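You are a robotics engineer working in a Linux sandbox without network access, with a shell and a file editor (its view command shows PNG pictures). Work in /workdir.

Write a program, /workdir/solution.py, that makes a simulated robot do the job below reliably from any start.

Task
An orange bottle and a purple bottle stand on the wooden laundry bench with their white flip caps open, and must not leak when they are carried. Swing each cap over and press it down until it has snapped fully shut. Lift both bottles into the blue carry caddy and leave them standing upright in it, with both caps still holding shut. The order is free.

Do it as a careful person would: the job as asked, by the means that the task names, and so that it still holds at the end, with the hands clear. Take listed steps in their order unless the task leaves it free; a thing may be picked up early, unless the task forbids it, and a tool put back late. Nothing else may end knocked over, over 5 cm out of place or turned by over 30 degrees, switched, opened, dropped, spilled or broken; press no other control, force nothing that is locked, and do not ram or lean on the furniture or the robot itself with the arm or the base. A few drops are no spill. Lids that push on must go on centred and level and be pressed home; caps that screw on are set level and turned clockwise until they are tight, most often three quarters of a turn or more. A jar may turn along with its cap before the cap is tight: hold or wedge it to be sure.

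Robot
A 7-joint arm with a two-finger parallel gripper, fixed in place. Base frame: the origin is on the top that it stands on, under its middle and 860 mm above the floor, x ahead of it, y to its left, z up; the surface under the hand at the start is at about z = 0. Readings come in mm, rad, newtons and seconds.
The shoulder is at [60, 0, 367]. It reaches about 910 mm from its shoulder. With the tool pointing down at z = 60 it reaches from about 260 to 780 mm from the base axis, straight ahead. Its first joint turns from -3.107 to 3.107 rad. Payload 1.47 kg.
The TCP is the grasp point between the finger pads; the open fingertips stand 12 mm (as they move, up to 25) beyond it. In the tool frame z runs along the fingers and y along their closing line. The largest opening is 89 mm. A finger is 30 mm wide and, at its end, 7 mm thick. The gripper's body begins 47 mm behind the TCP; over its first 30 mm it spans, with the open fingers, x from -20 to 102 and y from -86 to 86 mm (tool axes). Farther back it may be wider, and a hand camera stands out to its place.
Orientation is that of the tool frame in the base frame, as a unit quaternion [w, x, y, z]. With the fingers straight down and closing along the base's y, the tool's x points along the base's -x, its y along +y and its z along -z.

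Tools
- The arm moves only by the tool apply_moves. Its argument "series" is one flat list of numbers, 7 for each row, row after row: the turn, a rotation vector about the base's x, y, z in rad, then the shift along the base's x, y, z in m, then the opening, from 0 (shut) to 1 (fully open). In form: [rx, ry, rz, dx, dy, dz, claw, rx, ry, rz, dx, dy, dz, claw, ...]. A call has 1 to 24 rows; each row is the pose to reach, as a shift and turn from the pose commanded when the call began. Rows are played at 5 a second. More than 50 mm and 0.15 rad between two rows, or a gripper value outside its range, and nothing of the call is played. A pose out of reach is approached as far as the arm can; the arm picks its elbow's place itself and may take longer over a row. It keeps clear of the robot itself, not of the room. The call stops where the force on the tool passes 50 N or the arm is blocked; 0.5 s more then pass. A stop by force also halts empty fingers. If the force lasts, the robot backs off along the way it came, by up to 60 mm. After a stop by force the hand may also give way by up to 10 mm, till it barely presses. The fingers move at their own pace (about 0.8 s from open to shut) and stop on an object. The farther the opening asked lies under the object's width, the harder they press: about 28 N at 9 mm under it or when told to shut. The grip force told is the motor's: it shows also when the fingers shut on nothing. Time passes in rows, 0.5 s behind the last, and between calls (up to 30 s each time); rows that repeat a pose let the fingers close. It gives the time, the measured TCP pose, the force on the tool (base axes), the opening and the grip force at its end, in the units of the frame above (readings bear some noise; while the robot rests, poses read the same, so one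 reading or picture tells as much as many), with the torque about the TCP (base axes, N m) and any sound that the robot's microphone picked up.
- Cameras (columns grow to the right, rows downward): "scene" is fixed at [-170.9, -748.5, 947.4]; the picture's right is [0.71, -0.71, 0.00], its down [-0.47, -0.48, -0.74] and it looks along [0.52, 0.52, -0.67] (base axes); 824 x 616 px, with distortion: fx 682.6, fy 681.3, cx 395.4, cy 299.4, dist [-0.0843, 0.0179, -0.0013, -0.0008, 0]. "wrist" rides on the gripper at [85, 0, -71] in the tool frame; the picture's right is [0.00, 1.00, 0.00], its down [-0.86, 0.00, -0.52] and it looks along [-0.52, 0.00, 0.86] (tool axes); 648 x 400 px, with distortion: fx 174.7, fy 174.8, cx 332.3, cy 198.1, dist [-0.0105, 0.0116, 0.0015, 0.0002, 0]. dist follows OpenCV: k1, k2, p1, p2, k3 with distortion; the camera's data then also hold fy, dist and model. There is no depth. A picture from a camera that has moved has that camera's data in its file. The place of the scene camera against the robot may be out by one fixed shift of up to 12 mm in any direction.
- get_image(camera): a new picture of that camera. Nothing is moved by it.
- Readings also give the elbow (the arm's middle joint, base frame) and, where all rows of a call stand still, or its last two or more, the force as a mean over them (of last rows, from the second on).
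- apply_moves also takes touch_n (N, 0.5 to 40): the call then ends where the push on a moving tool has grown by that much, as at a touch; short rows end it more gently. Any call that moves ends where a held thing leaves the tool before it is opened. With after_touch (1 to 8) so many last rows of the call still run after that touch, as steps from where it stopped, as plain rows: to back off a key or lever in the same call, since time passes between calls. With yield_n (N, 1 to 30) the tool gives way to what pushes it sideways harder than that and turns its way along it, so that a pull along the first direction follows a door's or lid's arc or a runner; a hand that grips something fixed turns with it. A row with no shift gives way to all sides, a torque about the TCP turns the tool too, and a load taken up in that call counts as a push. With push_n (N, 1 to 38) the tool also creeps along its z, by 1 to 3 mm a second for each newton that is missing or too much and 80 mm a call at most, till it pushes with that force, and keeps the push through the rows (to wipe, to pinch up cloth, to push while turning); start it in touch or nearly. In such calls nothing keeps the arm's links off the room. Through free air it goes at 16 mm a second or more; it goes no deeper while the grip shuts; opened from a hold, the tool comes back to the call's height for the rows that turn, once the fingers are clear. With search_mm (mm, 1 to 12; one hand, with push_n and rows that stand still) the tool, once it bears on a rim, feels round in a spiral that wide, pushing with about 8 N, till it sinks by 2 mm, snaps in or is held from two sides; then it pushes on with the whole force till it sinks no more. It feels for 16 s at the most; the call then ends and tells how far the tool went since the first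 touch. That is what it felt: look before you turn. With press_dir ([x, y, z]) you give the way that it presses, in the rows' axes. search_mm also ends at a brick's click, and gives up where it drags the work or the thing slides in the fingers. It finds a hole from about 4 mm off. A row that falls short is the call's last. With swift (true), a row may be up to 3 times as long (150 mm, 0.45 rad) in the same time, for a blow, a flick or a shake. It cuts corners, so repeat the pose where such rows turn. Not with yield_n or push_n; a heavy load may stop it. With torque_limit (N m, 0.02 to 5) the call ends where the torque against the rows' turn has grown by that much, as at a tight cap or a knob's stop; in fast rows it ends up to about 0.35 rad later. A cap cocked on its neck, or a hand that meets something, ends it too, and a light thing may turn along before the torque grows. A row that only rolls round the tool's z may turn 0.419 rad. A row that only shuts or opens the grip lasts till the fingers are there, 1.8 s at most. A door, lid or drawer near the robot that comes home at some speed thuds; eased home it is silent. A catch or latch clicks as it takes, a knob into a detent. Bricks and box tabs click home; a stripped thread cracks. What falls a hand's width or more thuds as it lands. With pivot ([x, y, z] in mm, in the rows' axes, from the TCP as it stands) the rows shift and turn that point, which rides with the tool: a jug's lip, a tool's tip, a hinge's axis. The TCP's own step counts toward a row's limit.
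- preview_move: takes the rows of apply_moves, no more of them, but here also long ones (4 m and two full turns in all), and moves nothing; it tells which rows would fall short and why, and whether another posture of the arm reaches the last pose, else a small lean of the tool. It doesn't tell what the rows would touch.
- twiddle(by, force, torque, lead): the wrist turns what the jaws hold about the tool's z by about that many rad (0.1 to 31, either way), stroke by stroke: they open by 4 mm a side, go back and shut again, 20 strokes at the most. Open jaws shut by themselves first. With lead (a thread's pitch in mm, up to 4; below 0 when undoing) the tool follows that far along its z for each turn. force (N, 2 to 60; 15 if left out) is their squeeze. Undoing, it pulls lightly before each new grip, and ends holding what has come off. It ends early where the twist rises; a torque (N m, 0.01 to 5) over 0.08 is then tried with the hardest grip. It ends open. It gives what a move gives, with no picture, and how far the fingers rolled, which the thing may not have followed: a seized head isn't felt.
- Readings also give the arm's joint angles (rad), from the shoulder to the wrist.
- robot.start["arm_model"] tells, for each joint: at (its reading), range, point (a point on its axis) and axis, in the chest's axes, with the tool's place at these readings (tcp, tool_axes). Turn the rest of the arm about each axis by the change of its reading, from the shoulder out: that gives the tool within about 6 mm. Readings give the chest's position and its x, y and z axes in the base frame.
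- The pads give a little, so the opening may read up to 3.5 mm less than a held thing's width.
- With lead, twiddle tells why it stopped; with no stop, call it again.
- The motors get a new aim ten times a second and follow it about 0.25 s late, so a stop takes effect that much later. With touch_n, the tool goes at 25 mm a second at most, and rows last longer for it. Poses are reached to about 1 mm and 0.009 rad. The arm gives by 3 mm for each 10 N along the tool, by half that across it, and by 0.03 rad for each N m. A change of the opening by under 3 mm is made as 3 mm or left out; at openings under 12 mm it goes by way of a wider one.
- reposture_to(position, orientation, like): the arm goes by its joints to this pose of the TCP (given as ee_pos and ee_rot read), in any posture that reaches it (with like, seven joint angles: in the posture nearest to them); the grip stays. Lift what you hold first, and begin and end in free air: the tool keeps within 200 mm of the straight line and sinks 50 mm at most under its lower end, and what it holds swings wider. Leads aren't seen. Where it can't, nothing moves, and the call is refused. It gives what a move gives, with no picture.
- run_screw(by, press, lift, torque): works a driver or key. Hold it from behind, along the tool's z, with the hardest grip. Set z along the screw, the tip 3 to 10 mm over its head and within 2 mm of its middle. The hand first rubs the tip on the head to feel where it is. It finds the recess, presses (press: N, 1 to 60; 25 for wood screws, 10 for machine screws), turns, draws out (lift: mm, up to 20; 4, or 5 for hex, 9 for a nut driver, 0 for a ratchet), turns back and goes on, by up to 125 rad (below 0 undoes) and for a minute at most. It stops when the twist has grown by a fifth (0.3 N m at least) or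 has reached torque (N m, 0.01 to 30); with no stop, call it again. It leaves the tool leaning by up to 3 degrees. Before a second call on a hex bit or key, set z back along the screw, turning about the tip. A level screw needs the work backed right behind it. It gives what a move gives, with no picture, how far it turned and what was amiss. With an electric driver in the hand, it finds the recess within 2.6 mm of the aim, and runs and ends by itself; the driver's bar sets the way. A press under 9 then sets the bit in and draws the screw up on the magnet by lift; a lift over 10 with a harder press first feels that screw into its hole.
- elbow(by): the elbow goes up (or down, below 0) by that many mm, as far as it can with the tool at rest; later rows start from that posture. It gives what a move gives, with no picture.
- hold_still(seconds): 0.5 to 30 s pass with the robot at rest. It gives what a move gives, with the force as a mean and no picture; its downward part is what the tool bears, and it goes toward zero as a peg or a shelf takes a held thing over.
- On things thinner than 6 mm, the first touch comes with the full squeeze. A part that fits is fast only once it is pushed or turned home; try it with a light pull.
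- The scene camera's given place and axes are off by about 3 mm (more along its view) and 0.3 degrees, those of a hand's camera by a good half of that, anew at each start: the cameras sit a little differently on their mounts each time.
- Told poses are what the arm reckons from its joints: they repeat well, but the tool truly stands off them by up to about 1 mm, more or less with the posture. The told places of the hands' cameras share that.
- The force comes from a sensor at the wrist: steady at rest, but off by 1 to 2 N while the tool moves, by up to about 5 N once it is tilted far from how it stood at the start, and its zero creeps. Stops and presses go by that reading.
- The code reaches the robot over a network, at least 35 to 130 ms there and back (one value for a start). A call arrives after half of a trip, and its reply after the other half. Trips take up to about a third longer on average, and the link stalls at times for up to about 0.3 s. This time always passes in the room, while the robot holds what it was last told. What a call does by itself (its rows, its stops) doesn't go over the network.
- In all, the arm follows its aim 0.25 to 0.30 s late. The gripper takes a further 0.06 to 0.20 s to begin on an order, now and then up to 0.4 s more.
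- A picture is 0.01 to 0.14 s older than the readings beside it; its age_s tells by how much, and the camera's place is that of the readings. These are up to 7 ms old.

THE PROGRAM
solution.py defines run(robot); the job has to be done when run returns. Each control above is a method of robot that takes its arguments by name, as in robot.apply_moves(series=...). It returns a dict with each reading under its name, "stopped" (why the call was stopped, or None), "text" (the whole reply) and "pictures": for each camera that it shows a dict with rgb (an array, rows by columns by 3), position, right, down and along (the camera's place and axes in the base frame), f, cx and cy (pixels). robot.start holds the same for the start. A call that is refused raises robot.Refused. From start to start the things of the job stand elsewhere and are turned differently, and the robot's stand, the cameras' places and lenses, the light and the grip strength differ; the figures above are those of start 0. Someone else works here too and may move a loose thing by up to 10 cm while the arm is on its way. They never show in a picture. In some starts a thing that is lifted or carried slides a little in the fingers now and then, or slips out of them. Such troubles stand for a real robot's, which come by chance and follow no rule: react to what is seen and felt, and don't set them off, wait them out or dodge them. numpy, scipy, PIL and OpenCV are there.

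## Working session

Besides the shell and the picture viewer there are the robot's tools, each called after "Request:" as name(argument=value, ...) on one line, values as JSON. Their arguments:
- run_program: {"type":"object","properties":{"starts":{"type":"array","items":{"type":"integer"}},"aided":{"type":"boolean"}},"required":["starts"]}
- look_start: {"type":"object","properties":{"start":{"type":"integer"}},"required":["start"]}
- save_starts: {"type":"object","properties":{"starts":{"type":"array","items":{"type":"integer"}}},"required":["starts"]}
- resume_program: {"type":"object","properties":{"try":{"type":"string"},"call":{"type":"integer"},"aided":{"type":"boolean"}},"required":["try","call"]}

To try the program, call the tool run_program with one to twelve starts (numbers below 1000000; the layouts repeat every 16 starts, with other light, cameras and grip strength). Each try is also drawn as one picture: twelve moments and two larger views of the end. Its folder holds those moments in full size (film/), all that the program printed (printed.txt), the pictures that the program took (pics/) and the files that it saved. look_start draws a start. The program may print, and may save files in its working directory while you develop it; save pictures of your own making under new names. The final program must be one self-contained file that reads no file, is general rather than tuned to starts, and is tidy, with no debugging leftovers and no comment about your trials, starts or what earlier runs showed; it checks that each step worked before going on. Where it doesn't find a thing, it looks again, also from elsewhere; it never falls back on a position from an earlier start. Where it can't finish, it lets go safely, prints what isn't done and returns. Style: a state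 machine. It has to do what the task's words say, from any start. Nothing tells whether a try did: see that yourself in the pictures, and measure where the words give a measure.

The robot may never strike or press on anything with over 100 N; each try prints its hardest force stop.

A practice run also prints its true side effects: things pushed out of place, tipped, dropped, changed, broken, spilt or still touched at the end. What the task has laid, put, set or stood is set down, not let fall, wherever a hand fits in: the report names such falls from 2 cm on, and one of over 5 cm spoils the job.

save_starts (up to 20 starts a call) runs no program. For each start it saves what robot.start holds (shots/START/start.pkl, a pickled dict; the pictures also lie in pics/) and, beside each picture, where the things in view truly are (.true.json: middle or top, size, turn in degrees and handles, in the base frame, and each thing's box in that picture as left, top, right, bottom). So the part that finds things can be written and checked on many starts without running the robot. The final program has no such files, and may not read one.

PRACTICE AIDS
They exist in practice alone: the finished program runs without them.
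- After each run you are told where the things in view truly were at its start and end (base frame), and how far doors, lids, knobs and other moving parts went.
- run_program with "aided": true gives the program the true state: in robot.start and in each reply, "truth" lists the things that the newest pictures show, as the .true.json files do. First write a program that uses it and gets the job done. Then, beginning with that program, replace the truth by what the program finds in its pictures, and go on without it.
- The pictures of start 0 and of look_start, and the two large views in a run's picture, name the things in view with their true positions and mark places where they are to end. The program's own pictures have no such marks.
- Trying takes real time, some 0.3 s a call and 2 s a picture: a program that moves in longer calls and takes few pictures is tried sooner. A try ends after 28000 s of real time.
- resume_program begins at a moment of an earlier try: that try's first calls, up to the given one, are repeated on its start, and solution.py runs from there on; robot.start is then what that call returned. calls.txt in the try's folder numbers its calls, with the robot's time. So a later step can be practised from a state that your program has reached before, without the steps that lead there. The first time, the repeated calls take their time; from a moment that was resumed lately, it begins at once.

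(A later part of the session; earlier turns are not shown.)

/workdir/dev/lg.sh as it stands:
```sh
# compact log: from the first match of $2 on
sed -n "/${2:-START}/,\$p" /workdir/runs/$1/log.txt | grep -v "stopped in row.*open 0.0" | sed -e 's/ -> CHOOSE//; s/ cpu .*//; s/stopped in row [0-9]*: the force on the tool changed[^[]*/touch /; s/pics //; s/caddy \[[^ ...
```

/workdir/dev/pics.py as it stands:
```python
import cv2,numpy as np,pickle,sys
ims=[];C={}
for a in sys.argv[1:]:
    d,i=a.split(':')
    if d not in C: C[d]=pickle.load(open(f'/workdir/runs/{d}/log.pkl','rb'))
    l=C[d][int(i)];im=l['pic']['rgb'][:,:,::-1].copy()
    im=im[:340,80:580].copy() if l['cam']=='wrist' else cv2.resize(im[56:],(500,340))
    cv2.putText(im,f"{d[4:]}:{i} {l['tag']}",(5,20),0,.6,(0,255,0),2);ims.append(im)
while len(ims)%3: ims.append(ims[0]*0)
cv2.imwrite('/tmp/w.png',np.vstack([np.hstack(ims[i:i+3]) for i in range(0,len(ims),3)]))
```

View /tmp/w.png

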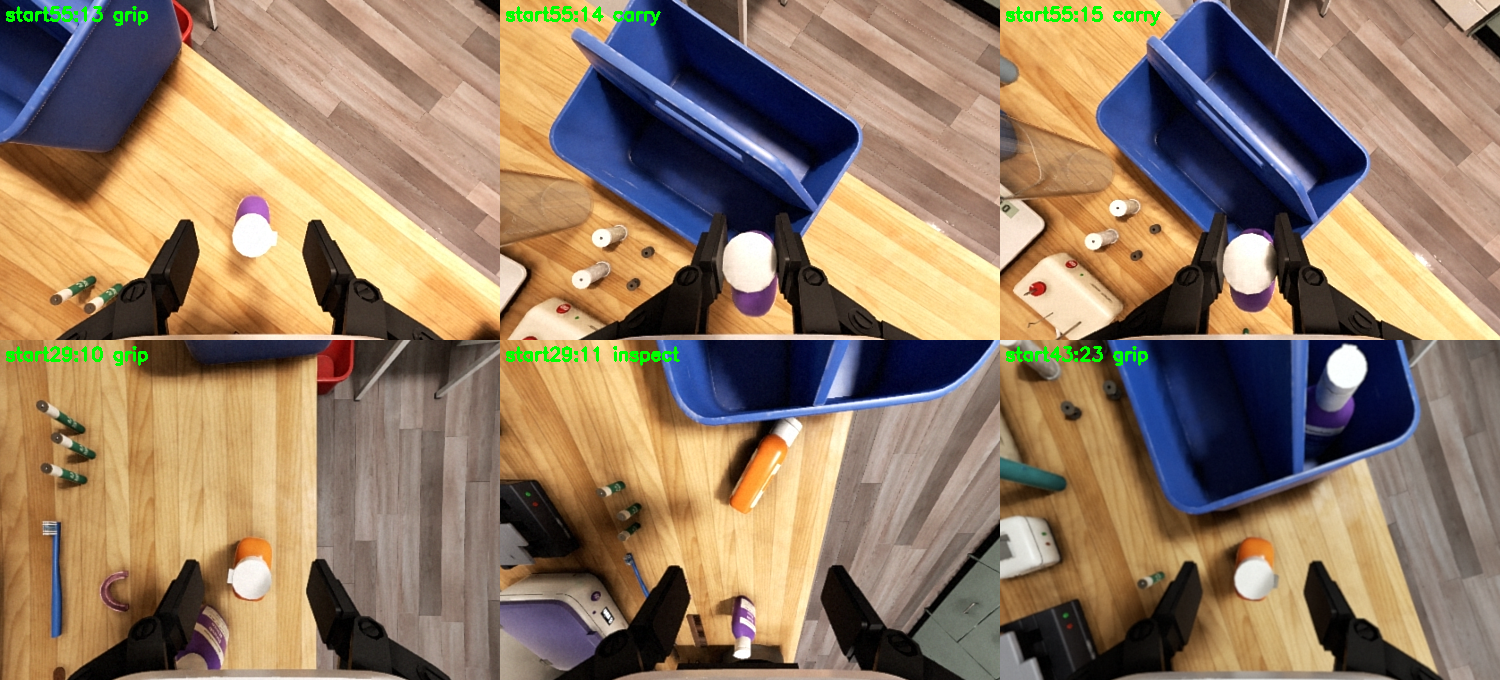

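Request:
run_program(starts=[55,49,50,51,52,54,56,57,58,60], aided=true)

```text
start 55: the program ran to its end; ended at 306 s after 197 calls; force stops 0; side effects: none; picture: runs/024_start55/film.png
truly, at the start (base frame, mm): collar gel flip cap middle [229.0, 92.0, 149.0], turned to 70.0 degrees (shut 0.0, open 150.0); brush rinse flip cap middle [502.0, 9.0, 139.0], turned to 70.0 degrees (shut 0.0, open 150.0); collar gel bottle middle [233.0, 77.0, 66.0], turned 15.0 degrees; carry caddy middle [891.0, -40.0, 105.0], turned 3.0 degrees; brush rinse bottle middle [489.0, 1.0, 61.0], turned -60.0 degrees; silver dip jar middle [170.0, 590.0, 418.0], turned 12.0 degrees; sonic fluid flip cap middle [75.0, 590.0, 536.0], turned to -0.0 degrees (shut 0.0, open 150.0); wall cupboard left cupboard right door middle [273.0, 341.0, 921.0], turned to 0.0 degrees (shut 0.0, open 92.0); sonic fluid bottle middle [75.0, 590.0, 461.0], turned 3.0 degrees; guard tabs jar middle [440.0, 590.0, 418.0], turned 10.0 degrees; lens fluid bottle middle [0.0, 590.0, 446.0], turned 3.0 degrees
truly, at the end (base frame, mm): collar gel flip cap middle [792.0, -105.0, 140.0], turned to -0.0 degrees (shut 0.0, open 150.0); brush rinse flip cap middle [797.0, 25.0, 130.0], turned to -0.0 degrees (shut 0.0, open 150.0); collar gel bottle middle [792.0, -105.0, 70.0], turned -135.0 degrees; carry caddy middle [891.0, -40.0, 105.0], turned 3.0 degrees; brush rinse bottle middle [797.0, 25.0, 65.0], turned -52.0 degrees; electric toothbrush head middle [825.0, 326.0, 205.0], turned to -0.0 degrees (shut 0.0, open 360.0); electric toothbrush button middle [825.0, 321.0, 90.0], slid to -0.0 (shut 0.0, open 3.0); rechargeable battery middle [630.0, 230.0, 25.0],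 turned 0.0 degrees; rechargeable battery middle [590.0, 215.0, 25.0], turned 0.0 degrees; bobbin middle [930.0, 200.0, 6.0], turned 0.0 degrees; electric toothbrush middle [825.0, 335.0, 105.0], turned 0.0 degrees; rechargeable battery middle [550.0, 230.0, 25.0], turned 0.0 degrees; thread reel middle [1000.0, 200.0, 22.0], turned 0.0 degrees; bobbin middle [920.0, 270.0, 6.0], turned 0.0 degrees; thread reel middle [990.0, 280.0, 22.0], turned 0.0 degrees
truly, parts that move: collar gel flip cap turns from 0 (shut) to 150 (open) degrees: 70 at the start, -0 to 70 on the way, -0 at the end; brush rinse flip cap turns from 0 (shut) to 150 (open) degrees: 70 at the start, 0 to 70 on the way, -0 at the end; sonic fluid flip cap turns from 0 (shut) to 150 (open) degrees: -0 at the start, -0 to -0 on the way, -0 at the end; wall cupboard left cupboard right door turns from 0 (shut) to 92 (open) degrees: 0 at the start, 0 to 0 on the way, 0 at the end; electric toothbrush head turns from 0 (shut) to 360 (open) degrees: -0 at the start, -0 to -0 on the way, -0 at the end; electric toothbrush button slides from 0 (shut) to 3 (open) mm: -0 at the start, -0 to -0 on the way, -0 at the end; ultraviolet steriliser start button slides from 0 (shut) to 3 (open) mm: -0 at the start, -0 to -0 on the way, -0 at the end; battery charger contact lid turns from 0 (shut) to 160 (open) degrees: -0 at the start, -0 to -0 on the way, -0 at the end

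start 49: the program ran to its end; ended at 124 s after 82 calls; force stops 0; side effects: none; picture: runs/024_start49/film.png
truly, at the start (base frame, mm): collar gel flip cap middle [369.0, 147.0, 149.0], turned to 70.0 degrees (shut 0.0, open 150.0); brush rinse flip cap middle [294.0, -92.0, 139.0], turned to 70.0 degrees (shut 0.0, open 150.0); collar gel bottle middle [365.0, 162.0, 66.0], turned -166.0 degrees; carry caddy middle [704.0, 18.0, 105.0], turned 179.0 degrees; brush rinse bottle middle [280.0, -99.0, 61.0], turned -63.0 degrees; guard tabs jar middle [340.0, 590.0, 418.0], turned 10.0 degrees; electric toothbrush head middle [725.0, 326.0, 205.0], turned to -0.0 degrees (shut 0.0, open 360.0); silk wash bottle middle [680.0, 590.0, 466.0], turned -2.0 degrees; battery charger contact lid middle [470.0, 405.0, 70.0], turned to -0.0 degrees (shut 0.0, open 160.0); silk wash flip cap middle [680.0, 590.0, 546.0], turned to -0.0 degrees (shut 0.0, open 150.0); rechargeable battery middle [450.0, 230.0, 25.0], turned 0.0 degrees; rechargeable battery middle [490.0, 215.0, 25.0], turned 0.0 degrees; rechargeable battery middle [530.0, 230.0, 25.0], turned 0.0 degrees; battery charger plug middle [470.0, 617.0, 170.0], turned 0.0 degrees; electric toothbrush button middle [725.0, 321.0, 90.0], slid to -0.0 (shut 0.0, open 3.0); battery charger middle [470.0, 402.0, 36.0], turned 0.0 degrees
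truly, at the end (base frame, mm): collar gel flip cap middle [599.0, 78.0, 140.0], turned to -0.0 degrees (shut 0.0, open 150.0); brush rinse flip cap middle [598.0, -36.0, 130.0], turned to -0.0 degrees (shut 0.0, open 150.0); collar gel bottle middle [599.0, 78.0, 70.0], turned -122.0 degrees; carry caddy middle [704.0, 18.0, 105.0], turned 179.0 degrees; brush rinse bottle middle [598.0, -36.0, 65.0], turned -64.0 degrees; electric toothbrush head middle [725.0, 326.0, 205.0], turned to -0.0 degrees (shut 0.0, open 360.0); rechargeable battery middle [530.0, 230.0, 25.0], turned 0.0 degrees; rechargeable battery middle [490.0, 215.0, 25.0], turned 0.0 degrees; electric toothbrush button middle [725.0, 321.0, 90.0], slid to -0.0 (shut 0.0, open 3.0); rechargeable battery middle [450.0, 230.0, 25.0], turned 0.0 degrees; electric toothbrush middle [725.0, 335.0, 105.0], turned 0.0 degrees; bobbin middle [830.0, 200.0, 6.0], turned 0.0 degrees; bobbin middle [820.0, 270.0, 6.0], turned 0.0 degrees; battery charger contact lid middle [470.0, 405.0, 70.0], turned to -0.0 degrees (shut 0.0, open 160.0); thread reel middle [900.0, 200.0, 22.0], turned 0.0 degrees; toothbrush charger middle [640.0, 400.0, 21.0], turned 0.0 degrees
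truly, parts that move: collar gel flip cap turns from 0 (shut) to 150 (open) degrees: 70 at the start, -0 to 70 on the way, -0 at the end; brush rinse flip cap turns from 0 (shut) to 150 (open) degrees: 70 at the start, 0 to 70 on the way, -0 at the end; electric toothbrush head turns from 0 (shut) to 360 (open) degrees: -0 at the start, -0 to -0 on the way, -0 at the end; battery charger contact lid turns from 0 (shut) to 160 (open) degrees: -0 at the start, -0 to -0 on the way, -0 at the end; silk wash flip cap turns from 0 (shut) to 150 (open) degrees: -0 at the start, -0 to -0 on the way, -0 at the end; electric toothbrush button slides from 0 (shut) to 3 (open) mm: -0 at the start, -0 to -0 on the way, -0 at the end; ultraviolet steriliser start button slides from 0 (shut) to 3 (open) mm: -0 at the start, -0 to -0 on the way, -0 at the end; ultraviolet steriliser lid turns from 0 (shut) to 100 (open) degrees: -0 at the start, -0 to -0 on the way, -0 at the end

start 50: the program ran to its end; ended at 128 s after 85 calls; force stops 0; side effects: none; picture: runs/024_start50/film.png
truly, at the start (base frame, mm): collar gel flip cap middle [455.0, 172.0, 149.0], turned to 70.0 degrees (shut 0.0, open 150.0); brush rinse flip cap middle [455.0, -13.0, 139.0], turned to 70.0 degrees (shut 0.0, open 150.0); collar gel bottle middle [440.0, 168.0, 66.0], turned -74.0 degrees; carry caddy middle [760.0, 5.0, 105.0], turned 0.0 degrees; brush rinse bottle middle [469.0, -6.0, 61.0], turned 117.0 degrees
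truly, at the end (base frame, mm): collar gel flip cap middle [654.0, 67.0, 140.0], turned to -0.0 degrees (shut 0.0, open 150.0); brush rinse flip cap middle [653.0, -48.0, 130.0], turned to -0.0 degrees (shut 0.0, open 150.0); collar gel bottle middle [654.0, 67.0, 70.0], turned -103.0 degrees; carry caddy middle [760.0, 5.0, 105.0], turned 0.0 degrees; brush rinse bottle middle [653.0, -48.0, 65.0], turned 113.0 degrees; electric toothbrush head middle [725.0, 326.0, 205.0], turned to -0.0 degrees (shut 0.0, open 360.0); rechargeable battery middle [530.0, 230.0, 25.0], turned 0.0 degrees; rechargeable battery middle [490.0, 215.0, 25.0], turned 0.0 degrees; rechargeable battery middle [450.0, 230.0, 25.0], turned 0.0 degrees; electric toothbrush button middle [725.0, 321.0, 90.0], slid to -0.0 (shut 0.0, open 3.0)
truly, parts that move: collar gel flip cap turns from 0 (shut) to 150 (open) degrees: 70 at the start, 0 to 70 on the way, -0 at the end; brush rinse flip cap turns from 0 (shut) to 150 (open) degrees: 70 at the start, 0 to 70 on the way, -0 at the end; electric toothbrush head turns from 0 (shut) to 360 (open) degrees: -0 at the start, -0 to -0 on the way, -0 at the end; electric toothbrush button slides from 0 (shut) to 3 (open) mm: -0 at the start, -0 to -0 on the way, -0 at the end; battery charger contact lid turns from 0 (shut) to 160 (open) degrees: -0 at the start, -0 to -0 on the way, -0 at the end; ultraviolet steriliser start button slides from 0 (shut) to 3 (open) mm: -0 at the start, -0 to -0 on the way, -0 at the end; laundry bench middle top drawer slides from 0 (shut) to 390 (open) mm: 0 at the start, 0 to 0 on the way, 0 at the end; ultraviolet steriliser lid turns from 0 (shut) to 100 (open) degrees: -0 at the start, -0 to -0 on the way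, -0 at the end

start 51: the program ran to its end; ended at 145 s after 98 calls; force stops 0; side effects: none; picture: runs/024_start51/film.png
truly, at the start (base frame, mm): collar gel flip cap middle [416.0, -58.0, 149.0], turned to 70.0 degrees (shut 0.0, open 150.0); brush rinse flip cap middle [549.0, 96.0, 139.0], turned to 70.0 degrees (shut 0.0, open 150.0); collar gel bottle middle [430.0, -63.0, 66.0], turned 72.0 degrees; carry caddy middle [810.0, 5.0, 105.0], turned 0.0 degrees; brush rinse bottle middle [536.0, 87.0, 61.0], turned -56.0 degrees
truly, at the end (base frame, mm): collar gel flip cap middle [704.0, 61.0, 140.0], turned to -0.0 degrees (shut 0.0, open 150.0); brush rinse flip cap middle [717.0, -50.0, 130.0], turned to -0.0 degrees (shut 0.0, open 150.0); collar gel bottle middle [704.0, 61.0, 70.0], turned 88.0 degrees; carry caddy middle [810.0, 5.0, 105.0], turned 0.0 degrees; brush rinse bottle middle [717.0, -50.0, 65.0], turned -88.0 degrees; electric toothbrush head middle [775.0, 326.0, 205.0], turned to -0.0 degrees (shut 0.0, open 360.0); rechargeable battery middle [580.0, 230.0, 25.0], turned 0.0 degrees; rechargeable battery middle [540.0, 215.0, 25.0], turned 0.0 degrees; electric toothbrush button middle [775.0, 321.0, 90.0], slid to -0.0 (shut 0.0, open 3.0); thread reel middle [950.0, 200.0, 22.0], turned 0.0 degrees; rechargeable battery middle [500.0, 230.0, 25.0], turned 0.0 degrees
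truly, parts that move: collar gel flip cap turns from 0 (shut) to 150 (open) degrees: 70 at the start, -0 to 70 on the way, -0 at the end; brush rinse flip cap turns from 0 (shut) to 150 (open) degrees: 70 at the start, -0 to 70 on the way, -0 at the end; electric toothbrush head turns from 0 (shut) to 360 (open) degrees: -0 at the start, -0 to -0 on the way, -0 at the end; electric toothbrush button slides from 0 (shut) to 3 (open) mm: -0 at the start, -0 to -0 on the way, -0 at the end; battery charger contact lid turns from 0 (shut) to 160 (open) degrees: -0 at the start, -0 to -0 on the way, -0 at the end; ultraviolet steriliser start button slides from 0 (shut) to 3 (open) mm: -0 at the start, -0 to -0 on the way, -0 at the end; laundry bench middle top drawer slides from 0 (shut) to 390 (open) mm: 0 at the start, 0 to 0 on the way, 0 at the end

start 52: the program ran to its end; ended at 219 s after 271 calls; force stops 0; side effects: none; picture: runs/024_start52/film.png
truly, at the start (base frame, mm): collar gel flip cap middle [307.0, 84.0, 149.0], turned to 70.0 degrees (shut 0.0, open 150.0); brush rinse flip cap middle [384.0, -32.0, 139.0], turned to 70.0 degrees (shut 0.0, open 150.0); collar gel bottle middle [308.0, 69.0, 66.0], turned 2.0 degrees; carry caddy middle [806.0, -11.0, 105.0], turned -95.0 degrees; brush rinse bottle middle [394.0, -21.0, 61.0], turned 139.0 degrees
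truly, at the end (base frame, mm): collar gel flip cap middle [759.0, 102.0, 140.0], turned to -0.0 degrees (shut 0.0, open 150.0); brush rinse flip cap middle [732.0, -111.0, 130.0], turned to -0.0 degrees (shut 0.0, open 150.0); collar gel bottle middle [759.0, 102.0, 70.0], turned 23.0 degrees; carry caddy middle [806.0, -11.0, 105.0], turned -95.0 degrees; brush rinse bottle middle [732.0, -111.0, 65.0], turned 144.0 degrees; electric toothbrush head middle [875.0, 326.0, 205.0], turned to -0.0 degrees (shut 0.0, open 360.0); rechargeable battery middle [680.0, 230.0, 25.0], turned 0.0 degrees; rechargeable battery middle [640.0, 215.0, 25.0], turned 0.0 degrees; rechargeable battery middle [600.0, 230.0, 25.0], turned 0.0 degrees; electric toothbrush button middle [875.0, 321.0, 90.0], slid to -0.0 (shut 0.0, open 3.0); electric toothbrush middle [875.0, 335.0, 105.0], turned 0.0 degrees; battery charger contact lid middle [620.0, 405.0, 70.0], turned to -0.0 degrees (shut 0.0, open 160.0); bobbin middle [980.0, 200.0, 6.0], turned 0.0 degrees; toothbrush charger middle [790.0, 400.0, 21.0], turned 0.0 degrees; bobbin middle [970.0, 270.0, 6.0], turned 0.0 degrees; battery charger middle [620.0, 402.0, 36.0], turned 0.0 degrees
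truly, parts that move: collar gel flip cap turns from 0 (shut) to 150 (open) degrees: 70 at the start, 0 to 70 on the way, -0 at the end; brush rinse flip cap turns from 0 (shut) to 150 (open) degrees: 70 at the start, -0 to 70 on the way, -0 at the end; electric toothbrush head turns from 0 (shut) to 360 (open) degrees: -0 at the start, -0 to -0 on the way, -0 at the end; electric toothbrush button slides from 0 (shut) to 3 (open) mm: -0 at the start, -0 to -0 on the way, -0 at the end; ultraviolet steriliser start button slides from 0 (shut) to 3 (open) mm: -0 at the start, -0 to -0 on the way, -0 at the end; laundry bench left top drawer slides from 0 (shut) to 390 (open) mm: 0 at the start, 0 to 0 on the way, 0 at the end; ultraviolet steriliser lid turns from 0 (shut) to 100 (open) degrees: -0 at the start, -0 to -0 on the way, -0 at the end; ultrasonic cleaner start button slides from 0 (shut) to 3 (open) mm: -0 at the start, -0 to -0 on the way, -0 at the end

start 54: the program ran to its end; ended at 166 s after 116 calls; force stops 0; side effects: none; picture: runs/024_start54/film.png
truly, at the start (base frame, mm): collar gel flip cap middle [367.0, 179.0, 149.0], turned to 70.0 degrees (shut 0.0, open 150.0); brush rinse flip cap middle [302.0, -4.0, 139.0], turned to 70.0 degrees (shut 0.0, open 150.0); collar gel bottle middle [382.0, 178.0, 66.0], turned 85.0 degrees; carry caddy middle [760.0, 5.0, 105.0], turned 0.0 degrees; brush rinse bottle middle [296.0, -18.0, 61.0], turned -23.0 degrees
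truly, at the end (base frame, mm): collar gel flip cap middle [654.0, 66.0, 140.0], turned to -0.0 degrees (shut 0.0, open 150.0); brush rinse flip cap middle [654.0, -52.0, 130.0], turned to -0.0 degrees (shut 0.0, open 150.0); collar gel bottle middle [654.0, 66.0, 70.0], turned 61.0 degrees; carry caddy middle [760.0, 5.0, 105.0], turned 0.0 degrees; brush rinse bottle middle [654.0, -52.0, 65.0], turned -65.0 degrees; electric toothbrush head middle [725.0, 326.0, 205.0], turned to -0.0 degrees (shut 0.0, open 360.0); electric toothbrush button middle [725.0, 321.0, 90.0], slid to -0.0 (shut 0.0, open 3.0); rechargeable battery middle [530.0, 230.0, 25.0], turned 0.0 degrees; rechargeable battery middle [490.0, 215.0, 25.0], turned 0.0 degrees; electric toothbrush middle [725.0, 335.0, 105.0], turned 0.0 degrees; bobbin middle [830.0, 200.0, 6.0], turned 0.0 degrees; rechargeable battery middle [450.0, 230.0, 25.0], turned 0.0 degrees; bobbin middle [820.0, 270.0, 6.0], turned 0.0 degrees; thread reel middle [890.0, 280.0, 22.0], turned 0.0 degrees; toothbrush charger middle [640.0, 400.0, 21.0], turned 0.0 degrees; battery charger contact lid middle [470.0, 405.0, 70.0], turned to -0.0 degrees (shut 0.0, open 160.0)
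truly, parts that move: collar gel flip cap turns from 0 (shut) to 150 (open) degrees: 70 at the start, 0 to 70 on the way, -0 at the end; brush rinse flip cap turns from 0 (shut) to 150 (open) degrees: 70 at the start, 0 to 70 on the way, -0 at the end; electric toothbrush head turns from 0 (shut) to 360 (open) degrees: -0 at the start, -0 to -0 on the way, -0 at the end; electric toothbrush button slides from 0 (shut) to 3 (open) mm: -0 at the start, -0 to -0 on the way, -0 at the end; ultraviolet steriliser start button slides from 0 (shut) to 3 (open) mm: -0 at the start, -0 to -0 on the way, -0 at the end; battery charger contact lid turns from 0 (shut) to 160 (open) degrees: -0 at the start, -0 to -0 on the way, -0 at the end; ultraviolet steriliser lid turns from 0 (shut) to 100 (open) degrees: -0 at the start, -0 to -0 on the way, -0 at the end; laundry bench middle top drawer slides from 0 (shut) to 390 (open) mm: 0 at the start, 0 to 0 on the way, 0 at the end

start 56: the program ran to its end; ended at 158 s after 112 calls; force stops 0; side effects: none; picture: runs/024_start56/film.png
truly, at the start (base frame, mm): collar gel flip cap middle [366.0, 55.0, 149.0], turned to 70.0 degrees (shut 0.0, open 150.0); brush rinse flip cap middle [315.0, -68.0, 139.0], turned to 70.0 degrees (shut 0.0, open 150.0); collar gel bottle middle [367.0, 70.0, 66.0], turned 177.0 degrees; carry caddy middle [760.0, 5.0, 105.0], turned 0.0 degrees; brush rinse bottle middle [321.0, -82.0, 61.0], turned 24.0 degrees
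truly, at the end (base frame, mm): collar gel flip cap middle [655.0, 68.0, 140.0], turned to -0.0 degrees (shut 0.0, open 150.0); brush rinse flip cap middle [653.0, -55.0, 130.0], turned to -0.0 degrees (shut 0.0, open 150.0); collar gel bottle middle [655.0, 68.0, 70.0], turned -123.0 degrees; carry caddy middle [760.0, 5.0, 105.0], turned 0.0 degrees; brush rinse bottle middle [653.0, -55.0, 65.0], turned -63.0 degrees; electric toothbrush head middle [725.0, 326.0, 205.0], turned to -0.0 degrees (shut 0.0, open 360.0); electric toothbrush button middle [725.0, 321.0, 90.0], slid to -0.0 (shut 0.0, open 3.0); rechargeable battery middle [530.0, 230.0, 25.0], turned 0.0 degrees; rechargeable battery middle [490.0, 215.0, 25.0], turned 0.0 degrees; electric toothbrush middle [725.0, 335.0, 105.0], turned 0.0 degrees; bobbin middle [830.0, 200.0, 6.0], turned 0.0 degrees; rechargeable battery middle [450.0, 230.0, 25.0], turned 0.0 degrees; bobbin middle [820.0, 270.0, 6.0], turned 0.0 degrees; thread reel middle [900.0, 200.0, 22.0], turned 0.0 degrees; thread reel middle [890.0, 280.0, 22.0], turned 0.0 degrees; toothbrush charger middle [640.0, 400.0, 21.0], turned 0.0 degrees
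truly, parts that move: collar gel flip cap turns from 0 (shut) to 150 (open) degrees: 70 at the start, 0 to 70 on the way, -0 at the end; brush rinse flip cap turns from 0 (shut) to 150 (open) degrees: 70 at the start, -0 to 70 on the way, -0 at the end; electric toothbrush head turns from 0 (shut) to 360 (open) degrees: -0 at the start, -0 to -0 on the way, -0 at the end; electric toothbrush button slides from 0 (shut) to 3 (open) mm: -0 at the start, -0 to -0 on the way, -0 at the end; ultraviolet steriliser start button slides from 0 (shut) to 3 (open) mm: -0 at the start, -0 to -0 on the way, -0 at the end; battery charger contact lid turns from 0 (shut) to 160 (open) degrees: -0 at the start, -0 to -0 on the way, -0 at the end; ultraviolet steriliser lid turns from 0 (shut) to 100 (open) degrees: -0 at the start, -0 to -0 on the way, -0 at the end; laundry bench middle top drawer slides from 0 (shut) to 390 (open) mm: 0 at the start, 0 to 0 on the way, 0 at the end

start 57: the program ran to its end; ended at 134 s after 89 calls; force stops 0; side effects: none; picture: runs/024_start57/film.png
truly, at the start (base frame, mm): collar gel flip cap middle [127.0, -217.0, 149.0], turned to 70.0 degrees (shut 0.0, open 150.0); brush rinse flip cap middle [185.0, -307.0, 139.0], turned to 70.0 degrees (shut 0.0, open 150.0); collar gel bottle middle [127.0, -202.0, 66.0], turned -180.0 degrees; carry caddy middle [512.0, -502.0, 105.0], turned 128.0 degrees; brush rinse bottle middle [195.0, -319.0, 61.0], turned 40.0 degrees
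truly, at the end (base frame, mm): collar gel flip cap middle [496.0, -379.0, 140.0], turned to -0.0 degrees (shut 0.0, open 150.0); brush rinse flip cap middle [403.0, -450.0, 130.0], turned to -0.0 degrees (shut 0.0, open 150.0); collar gel bottle middle [496.0, -379.0, 70.0], turned -158.0 degrees; carry caddy middle [512.0, -502.0, 105.0], turned 128.0 degrees; brush rinse bottle middle [403.0, -450.0, 65.0], turned 66.0 degrees; rechargeable battery middle [534.0, -230.0, 25.0], turned -45.0 degrees; rechargeable battery middle [573.0, -247.0, 25.0], turned -45.0 degrees; rechargeable battery middle [516.0, -191.0, 25.0], turned -45.0 degrees; electric toothbrush head middle [778.0, -318.0, 205.0], turned to -0.0 degrees (shut 0.0, open 360.0); mouth guard middle [353.0, -99.0, 5.0], turned -45.0 degrees
truly, parts that move: collar gel flip cap turns from 0 (shut) to 150 (open) degrees: 70 at the start, 0 to 70 on the way, -0 at the end; brush rinse flip cap turns from 0 (shut) to 150 (open) degrees: 70 at the start, 0 to 70 on the way, -0 at the end; electric toothbrush head turns from 0 (shut) to 360 (open) degrees: -0 at the start, -0 to -0 on the way, -0 at the end; electric toothbrush button slides from 0 (shut) to 3 (open) mm: -0 at the start, -0 to -0 on the way, -0 at the end; laundry bench left top drawer slides from 0 (shut) to 390 (open) mm: 0 at the start, 0 to 0 on the way, 0 at the end; ultraviolet steriliser start button slides from 0 (shut) to 3 (open) mm: -0 at the start, -0 to -0 on the way, -0 at the end; laundry bench middle top drawer slides from 0 (shut) to 390 (open) mm: 0 at the start, 0 to 0 on the way, 0 at the end; battery charger contact lid turns from 0 (shut) to 160 (open) degrees: -0 at the start, -0 to -0 on the way, -0 at the end

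start 58: the program ran to its end; ended at 141 s after 92 calls; force stops 0; side effects: none; picture: runs/024_start58/film.png
truly, at the start (base frame, mm): collar gel flip cap middle [105.0, -198.0, 149.0], turned to 70.0 degrees (shut 0.0, open 150.0); brush rinse flip cap middle [265.0, -415.0, 139.0], turned to 70.0 degrees (shut 0.0, open 150.0); collar gel bottle middle [119.0, -192.0, 66.0], turned 111.0 degrees; carry caddy middle [577.0, -569.0, 105.0], turned -45.0 degrees; brush rinse bottle middle [270.0, -429.0, 61.0], turned 18.0 degrees
truly, at the end (base frame, mm): collar gel flip cap middle [463.0, -535.0, 140.0], turned to -0.0 degrees (shut 0.0, open 150.0); brush rinse flip cap middle [542.0, -452.0, 130.0], turned to -0.0 degrees (shut 0.0, open 150.0); collar gel bottle middle [463.0, -535.0, 70.0], turned 43.0 degrees; carry caddy middle [577.0, -569.0, 105.0], turned -45.0 degrees; brush rinse bottle middle [542.0, -452.0, 65.0], turned 40.0 degrees; electric toothbrush head middle [778.0, -318.0, 205.0], turned to -0.0 degrees (shut 0.0, open 360.0); electric toothbrush button middle [775.0, -321.0, 90.0], slid to -0.0 (shut 0.0, open 3.0); rechargeable battery middle [573.0, -247.0, 25.0], turned -45.0 degrees; rechargeable battery middle [534.0, -230.0, 25.0], turned -45.0 degrees; electric toothbrush middle [785.0, -311.0, 105.0], turned -45.0 degrees; rechargeable battery middle [516.0, -191.0, 25.0], turned -45.0 degrees; bobbin middle [764.0, -481.0, 6.0], turned -45.0 degrees; bobbin middle [806.0, -424.0, 6.0], turned -45.0 degrees; thread reel middle [813.0, -530.0, 22.0], turned -45.0 degrees; toothbrush charger middle [771.0, -205.0, 21.0], turned -45.0 degrees; battery charger contact lid middle [654.0, -81.0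, 70.0], turned to -0.0 degrees (shut 0.0, open 160.0)
truly, parts that move: collar gel flip cap turns from 0 (shut) to 150 (open) degrees: 70 at the start, 0 to 70 on the way, -0 at the end; brush rinse flip cap turns from 0 (shut) to 150 (open) degrees: 70 at the start, 0 to 70 on the way, -0 at the end; electric toothbrush head turns from 0 (shut) to 360 (open) degrees: -0 at the start, -0 to -0 on the way, -0 at the end; electric toothbrush button slides from 0 (shut) to 3 (open) mm: -0 at the start, -0 to -0 on the way, -0 at the end; laundry bench middle top drawer slides from 0 (shut) to 390 (open) mm: 0 at the start, 0 to 0 on the way, 0 at the end; ultraviolet steriliser start button slides from 0 (shut) to 3 (open) mm: -0 at the start, -0 to -0 on the way, -0 at the end; laundry bench left top drawer slides from 0 (shut) to 390 (open) mm: 0 at the start, 0 to 0 on the way, 0 at the end; battery charger contact lid turns from 0 (shut) to 160 (open) degrees: -0 at the start, -0 to -0 on the way, -0 at the end

start 60: the program ran to its end; ended at 131 s after 88 calls; force stops 0; side effects: none; picture: runs/024_start60/film.png
truly, at the start (base frame, mm): collar gel flip cap middle [366.0, 96.0, 149.0], turned to 70.0 degrees (shut 0.0, open 150.0); brush rinse flip cap middle [542.0, 48.0, 139.0], turned to 70.0 degrees (shut 0.0, open 150.0); collar gel bottle middle [378.0, 87.0, 66.0], turned 54.0 degrees; carry caddy middle [810.0, 5.0, 105.0], turned 0.0 degrees; brush rinse bottle middle [553.0, 38.0, 61.0], turned 49.0 degrees; guard tabs jar middle [390.0, 590.0, 418.0], turned 10.0 degrees; silver dip jar middle [120.0, 590.0, 418.0], turned 12.0 degrees; sonic fluid bottle middle [25.0, 590.0, 461.0], turned 3.0 degrees;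 ultraviolet steriliser lid middle [250.0, 439.0, 88.0], turned to -0.0 degrees (shut 0.0, open 100.0); ultraviolet steriliser start button middle [340.0, 357.0, 40.0], slid to -0.0 (shut 0.0, open 3.0); ultraviolet steriliser plug middle [250.0, 617.0, 170.0], turned 0.0 degrees; lens fluid bottle middle [-50.0, 590.0, 446.0], turned 3.0 degrees
truly, at the end (base frame, mm): collar gel flip cap middle [703.0, -56.0, 140.0], turned to -0.0 degrees (shut 0.0, open 150.0); brush rinse flip cap middle [703.0, 72.0, 130.0], turned to -0.0 degrees (shut 0.0, open 150.0); collar gel bottle middle [703.0, -56.0, 70.0], turned 49.0 degrees; carry caddy middle [810.0, 5.0, 105.0], turned 0.0 degrees; brush rinse bottle middle [703.0, 72.0, 65.0], turned 63.0 degrees; electric toothbrush head middle [775.0, 326.0, 205.0], turned to -0.0 degrees (shut 0.0, open 360.0); electric toothbrush button middle [775.0, 321.0, 90.0], slid to -0.0 (shut 0.0, open 3.0); rechargeable battery middle [580.0, 230.0, 25.0], turned 0.0 degrees; rechargeable battery middle [540.0, 215.0, 25.0], turned 0.0 degrees; electric toothbrush middle [775.0, 335.0, 105.0], turned 0.0 degrees; bobbin middle [880.0, 200.0, 6.0], turned 0.0 degrees; rechargeable battery middle [500.0, 230.0, 25.0], turned 0.0 degrees; bobbin middle [870.0, 270.0, 6.0], turned 0.0 degrees; thread reel middle [950.0, 200.0, 22.0], turned 0.0 degrees; thread reel middle [940.0, 280.0, 22.0], turned 0.0 degrees; toothbrush charger middle [690.0, 400.0, 21.0], turned 0.0 degrees
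truly, parts that move: collar gel flip cap turns from 0 (shut) to 150 (open) degrees: 70 at the start, 0 to 70 on the way, -0 at the end; brush rinse flip cap turns from 0 (shut) to 150 (open) degrees: 70 at the start, -0 to 70 on the way, -0 at the end; ultraviolet steriliser lid turns from 0 (shut) to 100 (open) degrees: -0 at the start, -0 to -0 on the way, -0 at the end; ultraviolet steriliser start button slides from 0 (shut) to 3 (open) mm: -0 at the start, -0 to -0 on the way, -0 at the end; electric toothbrush head turns from 0 (shut) to 360 (open) degrees: -0 at the start, -0 to -0 on the way, -0 at the end; electric toothbrush button slides from 0 (shut) to 3 (open) mm: -0 at the start, -0 to -0 on the way, -0 at the end; battery charger contact lid turns from 0 (shut) to 160 (open) degrees: -0 at the start, -0 to -0 on the way, -0 at the end; laundry bench middle top drawer slides from 0 (shut) to 390 (open) mm: 0 at the start, 0 to 0 on the way, 0 at the end
```

```bash
cd /workdir/dev; for s in 55 52 54 56; do echo == $s; sh lg.sh 024_start$s GRIP | grep -v "INSPECT.* up \|FOLD_CAP" | head -48; done
```

```text
== 55
91.9 GRIP [12] lean 30 purple [490.3 2.5 61. ] yaw -59 flap 0 up S err [1.3 1.5] -0
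91.9 SEARCH [13] lean 30 orange [225.9 94.2 66. ] yaw -158 flap 0 up S err [-7.1 17.2] 7
110.8 GRIP [15] lean 30 purple [490.3 2.5 61. ] yaw -59 flap 0 up S err [1.3 1.5] -0
110.8 SEARCH [16] lean 30 orange [225.8 94.1 66. ] yaw -158 flap 0 up S err [-7.2 17.1] 7
129.7 GRIP [18, 19] lean -20 orange [233.7 77.9 66. ] yaw 23 flap 0 up S err [0.7 0.9] 8 -> CARRY
133.9 stopped in row 4: the held thing left the tool; the commanded pose is z 136.0 F [-0.3, -0.2, -0.5] open 23.8
133.9 CARRY lean -20 cerr [4.8 5.5] -0.5 orange [233.7 77.9 66. ] yaw 23 flap 0 up S -> PUT_BACK
135.6 . [329.3 98.4 260.7] open 23.8
137.5 . [329.3 98.4 260.3] open 88.9
137.5 PUT_BACK lean -20 orange [329.7 98.5 66. ] yaw 0 flap 0 up S err [96.7 21.5] -15
140.8 MEASURE_CADDY [20] lean 30 cerr [4.8 5.9] -0.2 orange [329.7 98.5 66. ] yaw 0 flap 0 up S err [84.7 15.5] -8
146.4 UNWIND lean 0 orange [329.7 98.5 66. ] yaw 0 flap 0 up S err [84.7 15.5] -8
178.4 GRIP [25, 26] lean -20 orange [244.9 84.3 66. ] yaw 11 flap 0 up S err [-0.1 1.3] 3 -> CARRY
182.5 stopped in row 5: the held thing left the tool; the commanded pose is z 138.0 F [0.1, 0.5, -0.1] open 24.1
182.5 CARRY lean -20 cerr [4.8 5.9] -0.2 orange [244.9 84.3 66. ] yaw 11 flap 0 up S -> PUT_BACK
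184.2 . [343.4 105.1 260.4] open 24.1
186.7 . [343.5 105. 260. ] open 88.9
186.7 PUT_BACK lean -20 orange [344.3 104.9 66. ] yaw 0 flap 0 up S err [99.3 21.9] -8
190.0 MEASURE_CADDY [27] lean 30 cerr [5.2 4.9] -0.5 orange [344.3 104.9 66. ] yaw 0 flap 0 up S err [93.3 19.9] -11
224.2 GRIP [33] lean 30 purple [491.1 1.8 61. ] yaw -57 flap 0 up S err [2.1 0.8] 2
224.2 SEARCH [34] lean 30 orange [244.3 101.9 66. ] yaw -164 flap 0 up S err [-6.7 16.9] 5
243.3 GRIP [36, 37] lean 30 purple [491.4 1. 61. ] yaw -64 flap 0 up S err [2.4 0. ] -5 -> CARRY
247.7 . [642.3 55.8 141.5] open 39.6
249.9 . [798. 24.8 251.6] open 39.6
251.9 . [797.3 23.8 161.3] open 39.6
255.2 touch z 104.8 F [0.3, 0.1, -2.1] open 39.6
257.0 . [797.5 25.2 104.6] open 51.8
258.4 . [797.4 25.4 179. ] open 51.8
258.4 CARRY [38] lean 30 cerr [5.2 4.9] -0.5 purple [797.3 25.5 65. ] yaw -57 flap 0 up S
275.9 GRIP [41, 42] lean -20 orange [251.3 86.1 66. ] yaw 16 flap 0 up S err [0.3 1.1] 5 -> CARRY
282.0 . [642.1 -92.7 154.7] open 40.0
284.1 . [ 791.3 -103.6 262.1] open 40.0
286.0 . [ 790.7 -104.2 173.1] open 40.0
289.4 touch z 117.3 F [0.3, -0.1, -1.4] open 40.0
290.9 . [ 791.5 -103.7 116.9] open 52.6
292.4 . [ 790.8 -103.9 191.4] open 52.6
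292.4 CARRY [43] lean -20 cerr [5.2 4.9] -0.5 orange [ 792.2 -103.7 70. ] yaw -133 flap 0 up S
306.0 FINISH lean 20 purple [800. 25.2 65. ] yaw -53 flap 0 up S err [3. 0.2] -1 -> DONE
== 52
70.4 GRIP [10, 11] lean 20 purple [395.6 -21.8 61. ] yaw 140 flap 0 up S err [ 1.6 -0.8] -0 -> CARRY
76.2 . [610.8 102. 143.9] open 40.2
78.1 . [696.4 106.1 244.1] open 40.2
78.1 CARRY lean 20 cerr [0.6 2.1] -0.2 purple [395.6 -21.8 61. ] yaw 140 flap 0 up S -> PUT_BACK
81.5 . [395.1 -21.9 124.5] open 40.2
83.6 touch z 98.3 F [0.0, -0.1, -1.9] open 40.2
85.2 . [395.8 -22.2 98.1] open 60.5
86.7 . [395.2 -21.8 173.5] open 60.5
86.7 PUT_BACK lean 20 purple [397.1 -21.6 61. ] yaw 140 flap 0 up S err [ 3.1 -0.6] -0
101.4 GRIP [13, 14] lean 20 purple [396.5 -21.7 61. ] yaw 141 flap 0 up S err [ 1.5 -0.7] 1 -> CARRY
101.4 CARRY lean 20 cerr [0.6 2.1] -0.2 purple [396.5 -21.7 61. ] yaw 141 flap 0 up S -> PUT_BACK
112.8 touch z 98.3 F [-0.9, -0.1, 1.1] open 39.8
114.4 . [396.5 -21.5 98.3] open 59.3
116.0 . [397.1 -21. 173.8] open 59.3
116.0 PUT_BACK lean 20 purple [396.2 -21.9 61. ] yaw 141 flap 0 up S err [ 1.2 -0.9] 1
132.4 GRIP [17, 18] lean 10 orange [309.7 69.9 66. ] yaw 5 flap 0 up S err [1.7 0.9] 3 -> CARRY
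132.4 CARRY lean 10 cerr [0.6 2.1] -0.2 orange [309.7 69.9 66. ] yaw 5 flap 0 up S -> PUT_BACK
144.2 touch z 108.2 F [0.1, -0.5, 0.0] open 40.2
145.8 . [310.1 70.1 108. ] open 60.5
147.3 . [309.4 70. 183.5] open 60.5
147.3 PUT_BACK lean 10 orange [309.3 69.7 66. ] yaw 5 flap 0 up S err [1.3 0.7] 3
160.8 GRIP [20, 21] lean 20 orange [310.5 69.6 66. ] yaw 5 flap 0 up S err [2.5 0.6] 3 -> CARRY
166.7 . [607.4 75.8 155.5] open 40.2
169.6 . [759.8 104.1 262.3] open 40.2
171.3 . [759.5 103.5 171.9] open 40.2
174.9 touch z 112.4 F [0.8, -0.5, -1.6] open 40.2
176.6 . [760.2 103.8 112.3] open 52.3
178.2 . [759.6 103.4 187. ] open 52.3
178.2 CARRY [22] lean 20 cerr [0.6 2.1] -0.2 orange [760.3 104. 70. ] yaw 25 flap 0 up S
197.8 GRIP [25, 26] lean 20 purple [396.3 -21. 61. ] yaw 141 flap 0 up S err [ 1.3 -1. ] 1 -> CARRY
202.4 . [596. -10.9 145.6] open 39.8
204.7 . [ 733.6 -111.1 251.3] open 39.8
206.4 . [ 732.5 -110. 161.9] open 39.8
209.8 touch z 102.4 F [-0.5, 0.1, -1.4] open 39.8
211.3 . [ 733.8 -111.2 102.3] open 52.3
212.8 . [ 733.4 -111.8 177.2] open 52.3
212.8 CARRY [27] lean 20 cerr [0.6 2.1] -0.2 purple [ 733.9 -110.4 65. ] yaw 145 flap 0 up S
218.9 FINISH lean 20 orange [759.9 105.6 70. ] yaw 24 flap 0 up S err [0.9 3.6] 1 -> DONE
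== 54
66.5 GRIP [9, 10] lean -20 orange [381.8 177. 66. ] yaw 86 flap 0 up S err [-0.2 -1. ] 1 -> CARRY
71.0 . [508.1 102.2 156.2] open 40.0
72.5 stopped in row 5: the held thing left the tool; the commanded pose is ['heard: thud'] z 255.1 F [-0.5, 0.0, -0.5] open 23.9
72.5 CARRY lean -20 cerr [2.4 3.5] 0.0 orange [381.8 177. 66. ] yaw 86 flap 0 up S -> PUT_BACK
74.6 . [574.9 85.7 254.8] open 88.4
74.6 PUT_BACK lean -20 orange [574.7 85.7 66. ] yaw 0 flap 0 up S err [192.7 -92.3] -85
77.6 MEASURE_CADDY [11] lean 30 cerr [1.1 3. ] 0.3 orange [574.7 85.7 66. ] yaw 0 flap 0 up S err [55.7 -8.3] -57
80.5 INSPECT [12] lean 35 orange [517.3 120. 67.7] yaw 6 flap 0 TIP21 S err [-1.7 26. ] -51
112.3 GRIP [16, 17] lean -20 orange [518.9 93.7 66. ] yaw 56 flap 0 up S err [-0.1 -0.3] -1 -> CARRY
115.3 . [516.8 94.1 153.9] open 40.0
117.4 . [653.5 64. 260.8] open 40.0
119.1 . [653. 64.6 172.2] open 40.0
122.6 touch z 111.6 F [-0.5, 0.0, -2.1] open 40.0
124.0 . [653. 64.3 111.5] open 52.4
125.5 . [652. 64.6 186.5] open 52.4
125.5 CARRY [18] lean -20 cerr [1.1 3. ] 0.3 orange [653.5 64.9 70. ] yaw 60 flap 0 up S
144.1 GRIP [21, 22] lean -20 purple [297.2 -19.7 61. ] yaw 166 flap 0 up S err [-2.8 -0.7] 9 -> CARRY
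149.0 . [502.7 -50.3 141.9] open 40.0
151.2 . [653.2 -49.5 250.5] open 40.0
152.8 . [654. -49.1 162.7] open 40.0
156.4 touch z 103.6 F [-0.2, -0.1, -1.9] open 39.6
157.9 . [653.1 -50.2 103.5] open 52.0
159.3 . [652.9 -50.1 178.8] open 52.0
159.3 CARRY [23] lean -20 cerr [1.1 3. ] 0.3 purple [652.5 -50.1 65. ] yaw 120 flap 0 up S
165.8 FINISH lean -0 orange [653. 65.7 70. ] yaw -115 flap 0 up S err [-1. -0.3] 4 -> DONE
== 56
65.6 GRIP [9, 10] lean -20 orange [365.5 70.9 66. ] yaw -178 flap 0 up S err [-1.5 0.9] 5 -> CARRY
69.5 . [448. 76.4 151.8] open 40.0
71.8 . [654.4 66.9 261.4] open 40.0
73.3 . [652.5 67.3 172. ] open 40.0
76.6 touch z 115.9 F [0.6, -0.1, -1.9] open 40.0
78.0 . [653.3 66.6 115.6] open 52.4
79.4 . [653.3 66.8 190.7] open 52.4
79.4 CARRY [11] lean -20 cerr [1.3 5. ] 0.0 orange [653.7 66.7 70. ] yaw -120 flap 0 up S
98.0 GRIP [14, 15] lean -20 purple [320.7 -81.3 61. ] yaw 26 flap 0 up S err [-0.3 0.7] 2 -> CARRY
104.2 stopped in row 12: the held thing left the tool; the commanded pose is z 142.5 F [-0.4, -0.6, -0.5] open 23.9
104.2 CARRY lean -20 cerr [1.3 5. ] 0.0 purple [320.7 -81.3 61. ] yaw 26 flap 0 up S -> PUT_BACK
105.6 . [510.2 -48.6 260.3] open 23.9
107.4 . [510.2 -48.6 260. ] open 88.7
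107.4 PUT_BACK lean -20 purple [510.3 -48.5 61. ] yaw 0 flap 0 up S err [189.3 33.5] -24
110.3 MEASURE_CADDY [16] lean 30 cerr [1.1 4.9] 0.0 purple [510.3 -48.5 61. ] yaw 0 flap 0 up S err [ 26.3 -11.5] 24
138.4 GRIP [20, 21] lean -10 purple [484.6 -36.2 61. ] yaw 160 flap 0 up S err [-0.4 0.8] 4 -> CARRY
141.7 . [509.9 -38.3 147.3] open 38.8
143.9 . [653.4 -54.3 250.3] open 38.8
145.4 . [653.3 -54.5 164.3] open 38.8
148.9 touch z 102.6 F [0.0, -0.1, -2.3] open 38.8
150.5 . [653.4 -53.8 102.5] open 52.4
151.9 . [653.1 -54.1 177.3] open 52.4
151.9 CARRY [22] lean -10 cerr [1.1 4.9] 0.0 purple [653. -54.4 65. ] yaw 120 flap 0 up S
158.1 FINISH lean -0 orange [653.3 69.8 70. ] yaw -119 flap 0 up S err [-1.7 1.8] 4 -> DONE
```

```bash
cd /workdir/dev; grep -v "^[0-9.]*  *\. \|stopped" ../runs/024_start52/log.txt | sed -e 's/ pics//; s/ yaw.*->/ ->/; s/cpu [0-9.]* //' | cut -c1-170 | head -40; awk '{print $4}' ../runs/024_start52/calls.txt | uniq -c | awk '$1>2' | tr '\n' ' '; python pics.py 024_start55:12 024_start55:15 024_start52:11 024_start54:12 024_start54:13 024_start54:14
```

```text
5.4 START [] lean -0  -> CHOOSE J [ 0.  -0.3 -0.   2.3 -0.   1.1  0. ] E [ 21.  -1. 662.]
7.8 MEASURE_CADDY [0] lean 30  caddy [806.6  -8.9] 84.8 err [0.6 2.1] -0.2 -> CHOOSE J [ 0.   0.3 -0.   1.9  0.   0.4 -0. ] E [199.   1. 630.]
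7.8 SEARCH [1] lean 30  orange [308.6  80.3  66. ] -> CHOOSE J [ 0.   0.3 -0.   1.9  0.   0.4 -0. ] E [199.   1. 630.]
7.8 SEARCH [2] lean 30  purple [393.9  -9.2  61. ] -> CHOOSE J [ 0.   0.3 -0.   1.9  0.   0.4 -0. ] E [199.   1. 630.]
14.3 INSPECT [3] lean 0  purple [394.2 -20.1  61. ] -> CHOOSE J [-0.  -0.3 -0.   2.6 -0.   0.8  0. ] E [ 12.  -1. 661.]
27.6 FOLD_CAP [4] lean 0  purple [394.2 -20.1  61. ] -> PRESS_CAP J [-0.1 -0.1  0.1  2.7  0.   0.5  0.6] E [ 81.   1. 664.]
32.7 PRESS_CAP [] lean -0  purple [394.2 -20.1  61. ] -> CHOOSE J [-0.1 -0.2  0.1  2.6  0.   0.7  0.6] E [ 51.   4. 665.]
34.5 INSPECT [5] lean -0  purple [395.2 -21.2  61. ] -> CHOOSE J [-0.  -0.3 -0.   2.6 -0.   0.8  0. ] E [ 14.  -0. 661.]
36.7 INSPECT [6] lean 0  orange [308.6  69.2  66. ] -> CHOOSE J [ 0.2 -0.7  0.1  2.9  0.1  0.9 -0.1] E [-74. -23. 632.]
47.8       ['heard: click'] z 169.8 F [0.2, -0.1, -0.1] open 0.0
47.8 FOLD_CAP [7] lean 0  orange [308.6  69.2  66. ] -> PRESS_CAP J [ 0.2 -0.4  0.1  3.   0.1  0.6 -0. ] E [-17.  -6. 654.]
52.8 PRESS_CAP [] lean -0  orange [308.6  69.2  66. ] -> CHOOSE J [ 0.1 -0.6  0.1  2.9  0.1  0.8 -0. ] E [-52. -11. 643.]
54.0 INSPECT [8] lean 0  orange [308.8  69.3  66. ] -> CHOOSE J [ 0.2 -0.7  0.1  2.9  0.1  0.9 -0.1] E [-78. -19. 630.]
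56.8 INSPECT [9] lean -0  purple [394.8 -20.6  61. ] -> CHOOSE J [-0.  -0.3 -0.   2.6 -0.   0.8  0. ] E [ 16.   1. 661.]
70.4 GRIP [10, 11] lean 20  purple [395.6 -21.8  61. ] -> CARRY J [-2.  -0.4  1.9  2.8 -0.9 -0.2  1.6] E [153.  94. 634.]
78.1 CARRY [] lean 20  caddy [806.6  -8.9] 84.8 err [0.6 2.1] -0.2 purple [395.6 -21.8  61. ] -> PUT_BACK J [-2.8 -1.2  2.   0.6 -1.9 -1.3  2.5] E [343.  53. 443.]
86.7 PUT_BACK [] lean 20  purple [397.1 -21.6  61. ] -> CHOOSE J [-1.7 -0.8  1.4  2.6 -2.  -0.7  2.7] E [139. 198. 574.]
88.9 INSPECT [12] lean 0  purple [397.2 -20.2  61. ] -> CHOOSE J [-2.1 -0.7  1.6  2.2 -2.4 -1.1  2.4] E [191. 134. 599.]
101.4 GRIP [13, 14] lean 20  purple [396.5 -21.7  61. ] -> CARRY J [-2.  -0.6  1.8  2.7 -1.5 -0.4  2.3] E [175. 145. 600.]
101.4 CARRY [] lean 20  caddy [806.6  -8.9] 84.8 err [0.6 2.1] -0.2 purple [396.5 -21.7  61. ] -> PUT_BACK J [-2.  -0.6  1.8  2.7 -1.5 -0.4  2.3] E [175. 145. 600.]
116.0 PUT_BACK [] lean 20  purple [396.2 -21.9  61. ] -> CHOOSE J [-1.7 -0.8  1.4  2.6 -2.  -0.7  2.7] E [140. 192. 580.]
118.3 INSPECT [15] lean -0  purple [397.5 -19.7  61. ] -> CHOOSE J [-2.1 -0.6  1.6  2.2 -2.4 -1.1  2.4] E [190. 132. 600.]
120.3 INSPECT [16] lean 0  orange [309.3  69.9  66. ] -> CHOOSE J [-1.3 -0.6  1.2  2.5 -2.5 -1.   2.3] E [ 73. 156. 620.]
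132.4 GRIP [17, 18] lean 10  orange [309.7  69.9  66. ] -> CARRY J [-1.7 -0.2  1.7  2.8 -2.1 -0.3  2.1] E [123.  70. 649.]
132.4 CARRY [] lean 10  caddy [806.6  -8.9] 84.8 err [0.6 2.1] -0.2 orange [309.7  69.9  66. ] -> PUT_BACK J [-1.7 -0.2  1.7  2.8 -2.1 -0.3  2.1] E [123.  70. 649.]
147.3 PUT_BACK [] lean 10  orange [309.3  69.7  66. ] -> CHOOSE J [-1.2 -0.5  1.2  2.7 -2.3 -0.7  2.3] E [ 58. 131. 634.]
148.9 INSPECT [19] lean 0  orange [309.7  69.6  66. ] -> CHOOSE J [-1.3 -0.5  1.3  2.5 -2.5 -1.   2.4] E [ 73. 145. 627.]
160.8 GRIP [20, 21] lean 20  orange [310.5  69.6  66. ] -> CARRY J [ 0.3 -0.  -0.2  2.8 -2.6  0.   2.6] E [107.   5. 661.]
178.2 CARRY [22] lean 20  caddy [806.6  -8.9] 84.8 err [0.6 2.1] -0.2 orange [760.3 104.   70. ] -> CHOOSE J [-0.4  0.9  0.7  1.5 -0.6  0.7  0. ] E [307. -63. 521.]
180.6 INSPECT [23] lean 20  orange [760.7 103.4  70. ] -> CHOOSE J [-0.4  0.6  0.6  1.7 -0.6  0.7  0.4] E [265. -49. 577.]
184.1 INSPECT [24] lean 0  purple [396.3 -19.5  61. ] -> CHOOSE J [-0.8 -0.4  0.7  2.6  0.4  0.9 -0.3] E [ 24.  82. 651.]
197.8 GRIP [25, 26] lean 20  purple [396.3 -21.   61. ] -> CARRY J [-0.7  0.2  0.5  2.7 -1.7  0.2  2.1] E [147. -37. 649.]
212.8 CARRY [27] lean 20  caddy [806.6  -8.9] 84.8 err [0.6 2.1] -0.2 purple [ 733.9 -110.4   65. ] -> CHOOSE J [-0.6  0.8  0.6  1.6 -0.9  0.7  1. ] E [ 276. -112.  539.]
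214.6 INSPECT [28] lean 20  purple [ 734.3 -110.5   65. ] -> CHOOSE J [-0.9  0.6  0.9  1.8 -0.8  0.7  0.5] E [ 217. -136.  580.]
216.9 INSPECT [29] lean 20  orange [759.9 105.6  70. ] -> CHOOSE J [-0.6  0.8  0.9  1.6 -0.9  0.8  0.5] E [272. -88. 557.]
218.9 FINISH [] lean 20  orange [759.9 105.6  70. ] -> DONE J [-0.6  0.7  1.   1.6 -0.8  0.9  0.4] E [257. -82. 574.]
      3 get_image       6 apply_moves       6 apply_moves       6 apply_moves      70 preview_move       3 apply_moves      70 preview_move       3 apply_moves       4 apply_moves       4 apply_moves 
```

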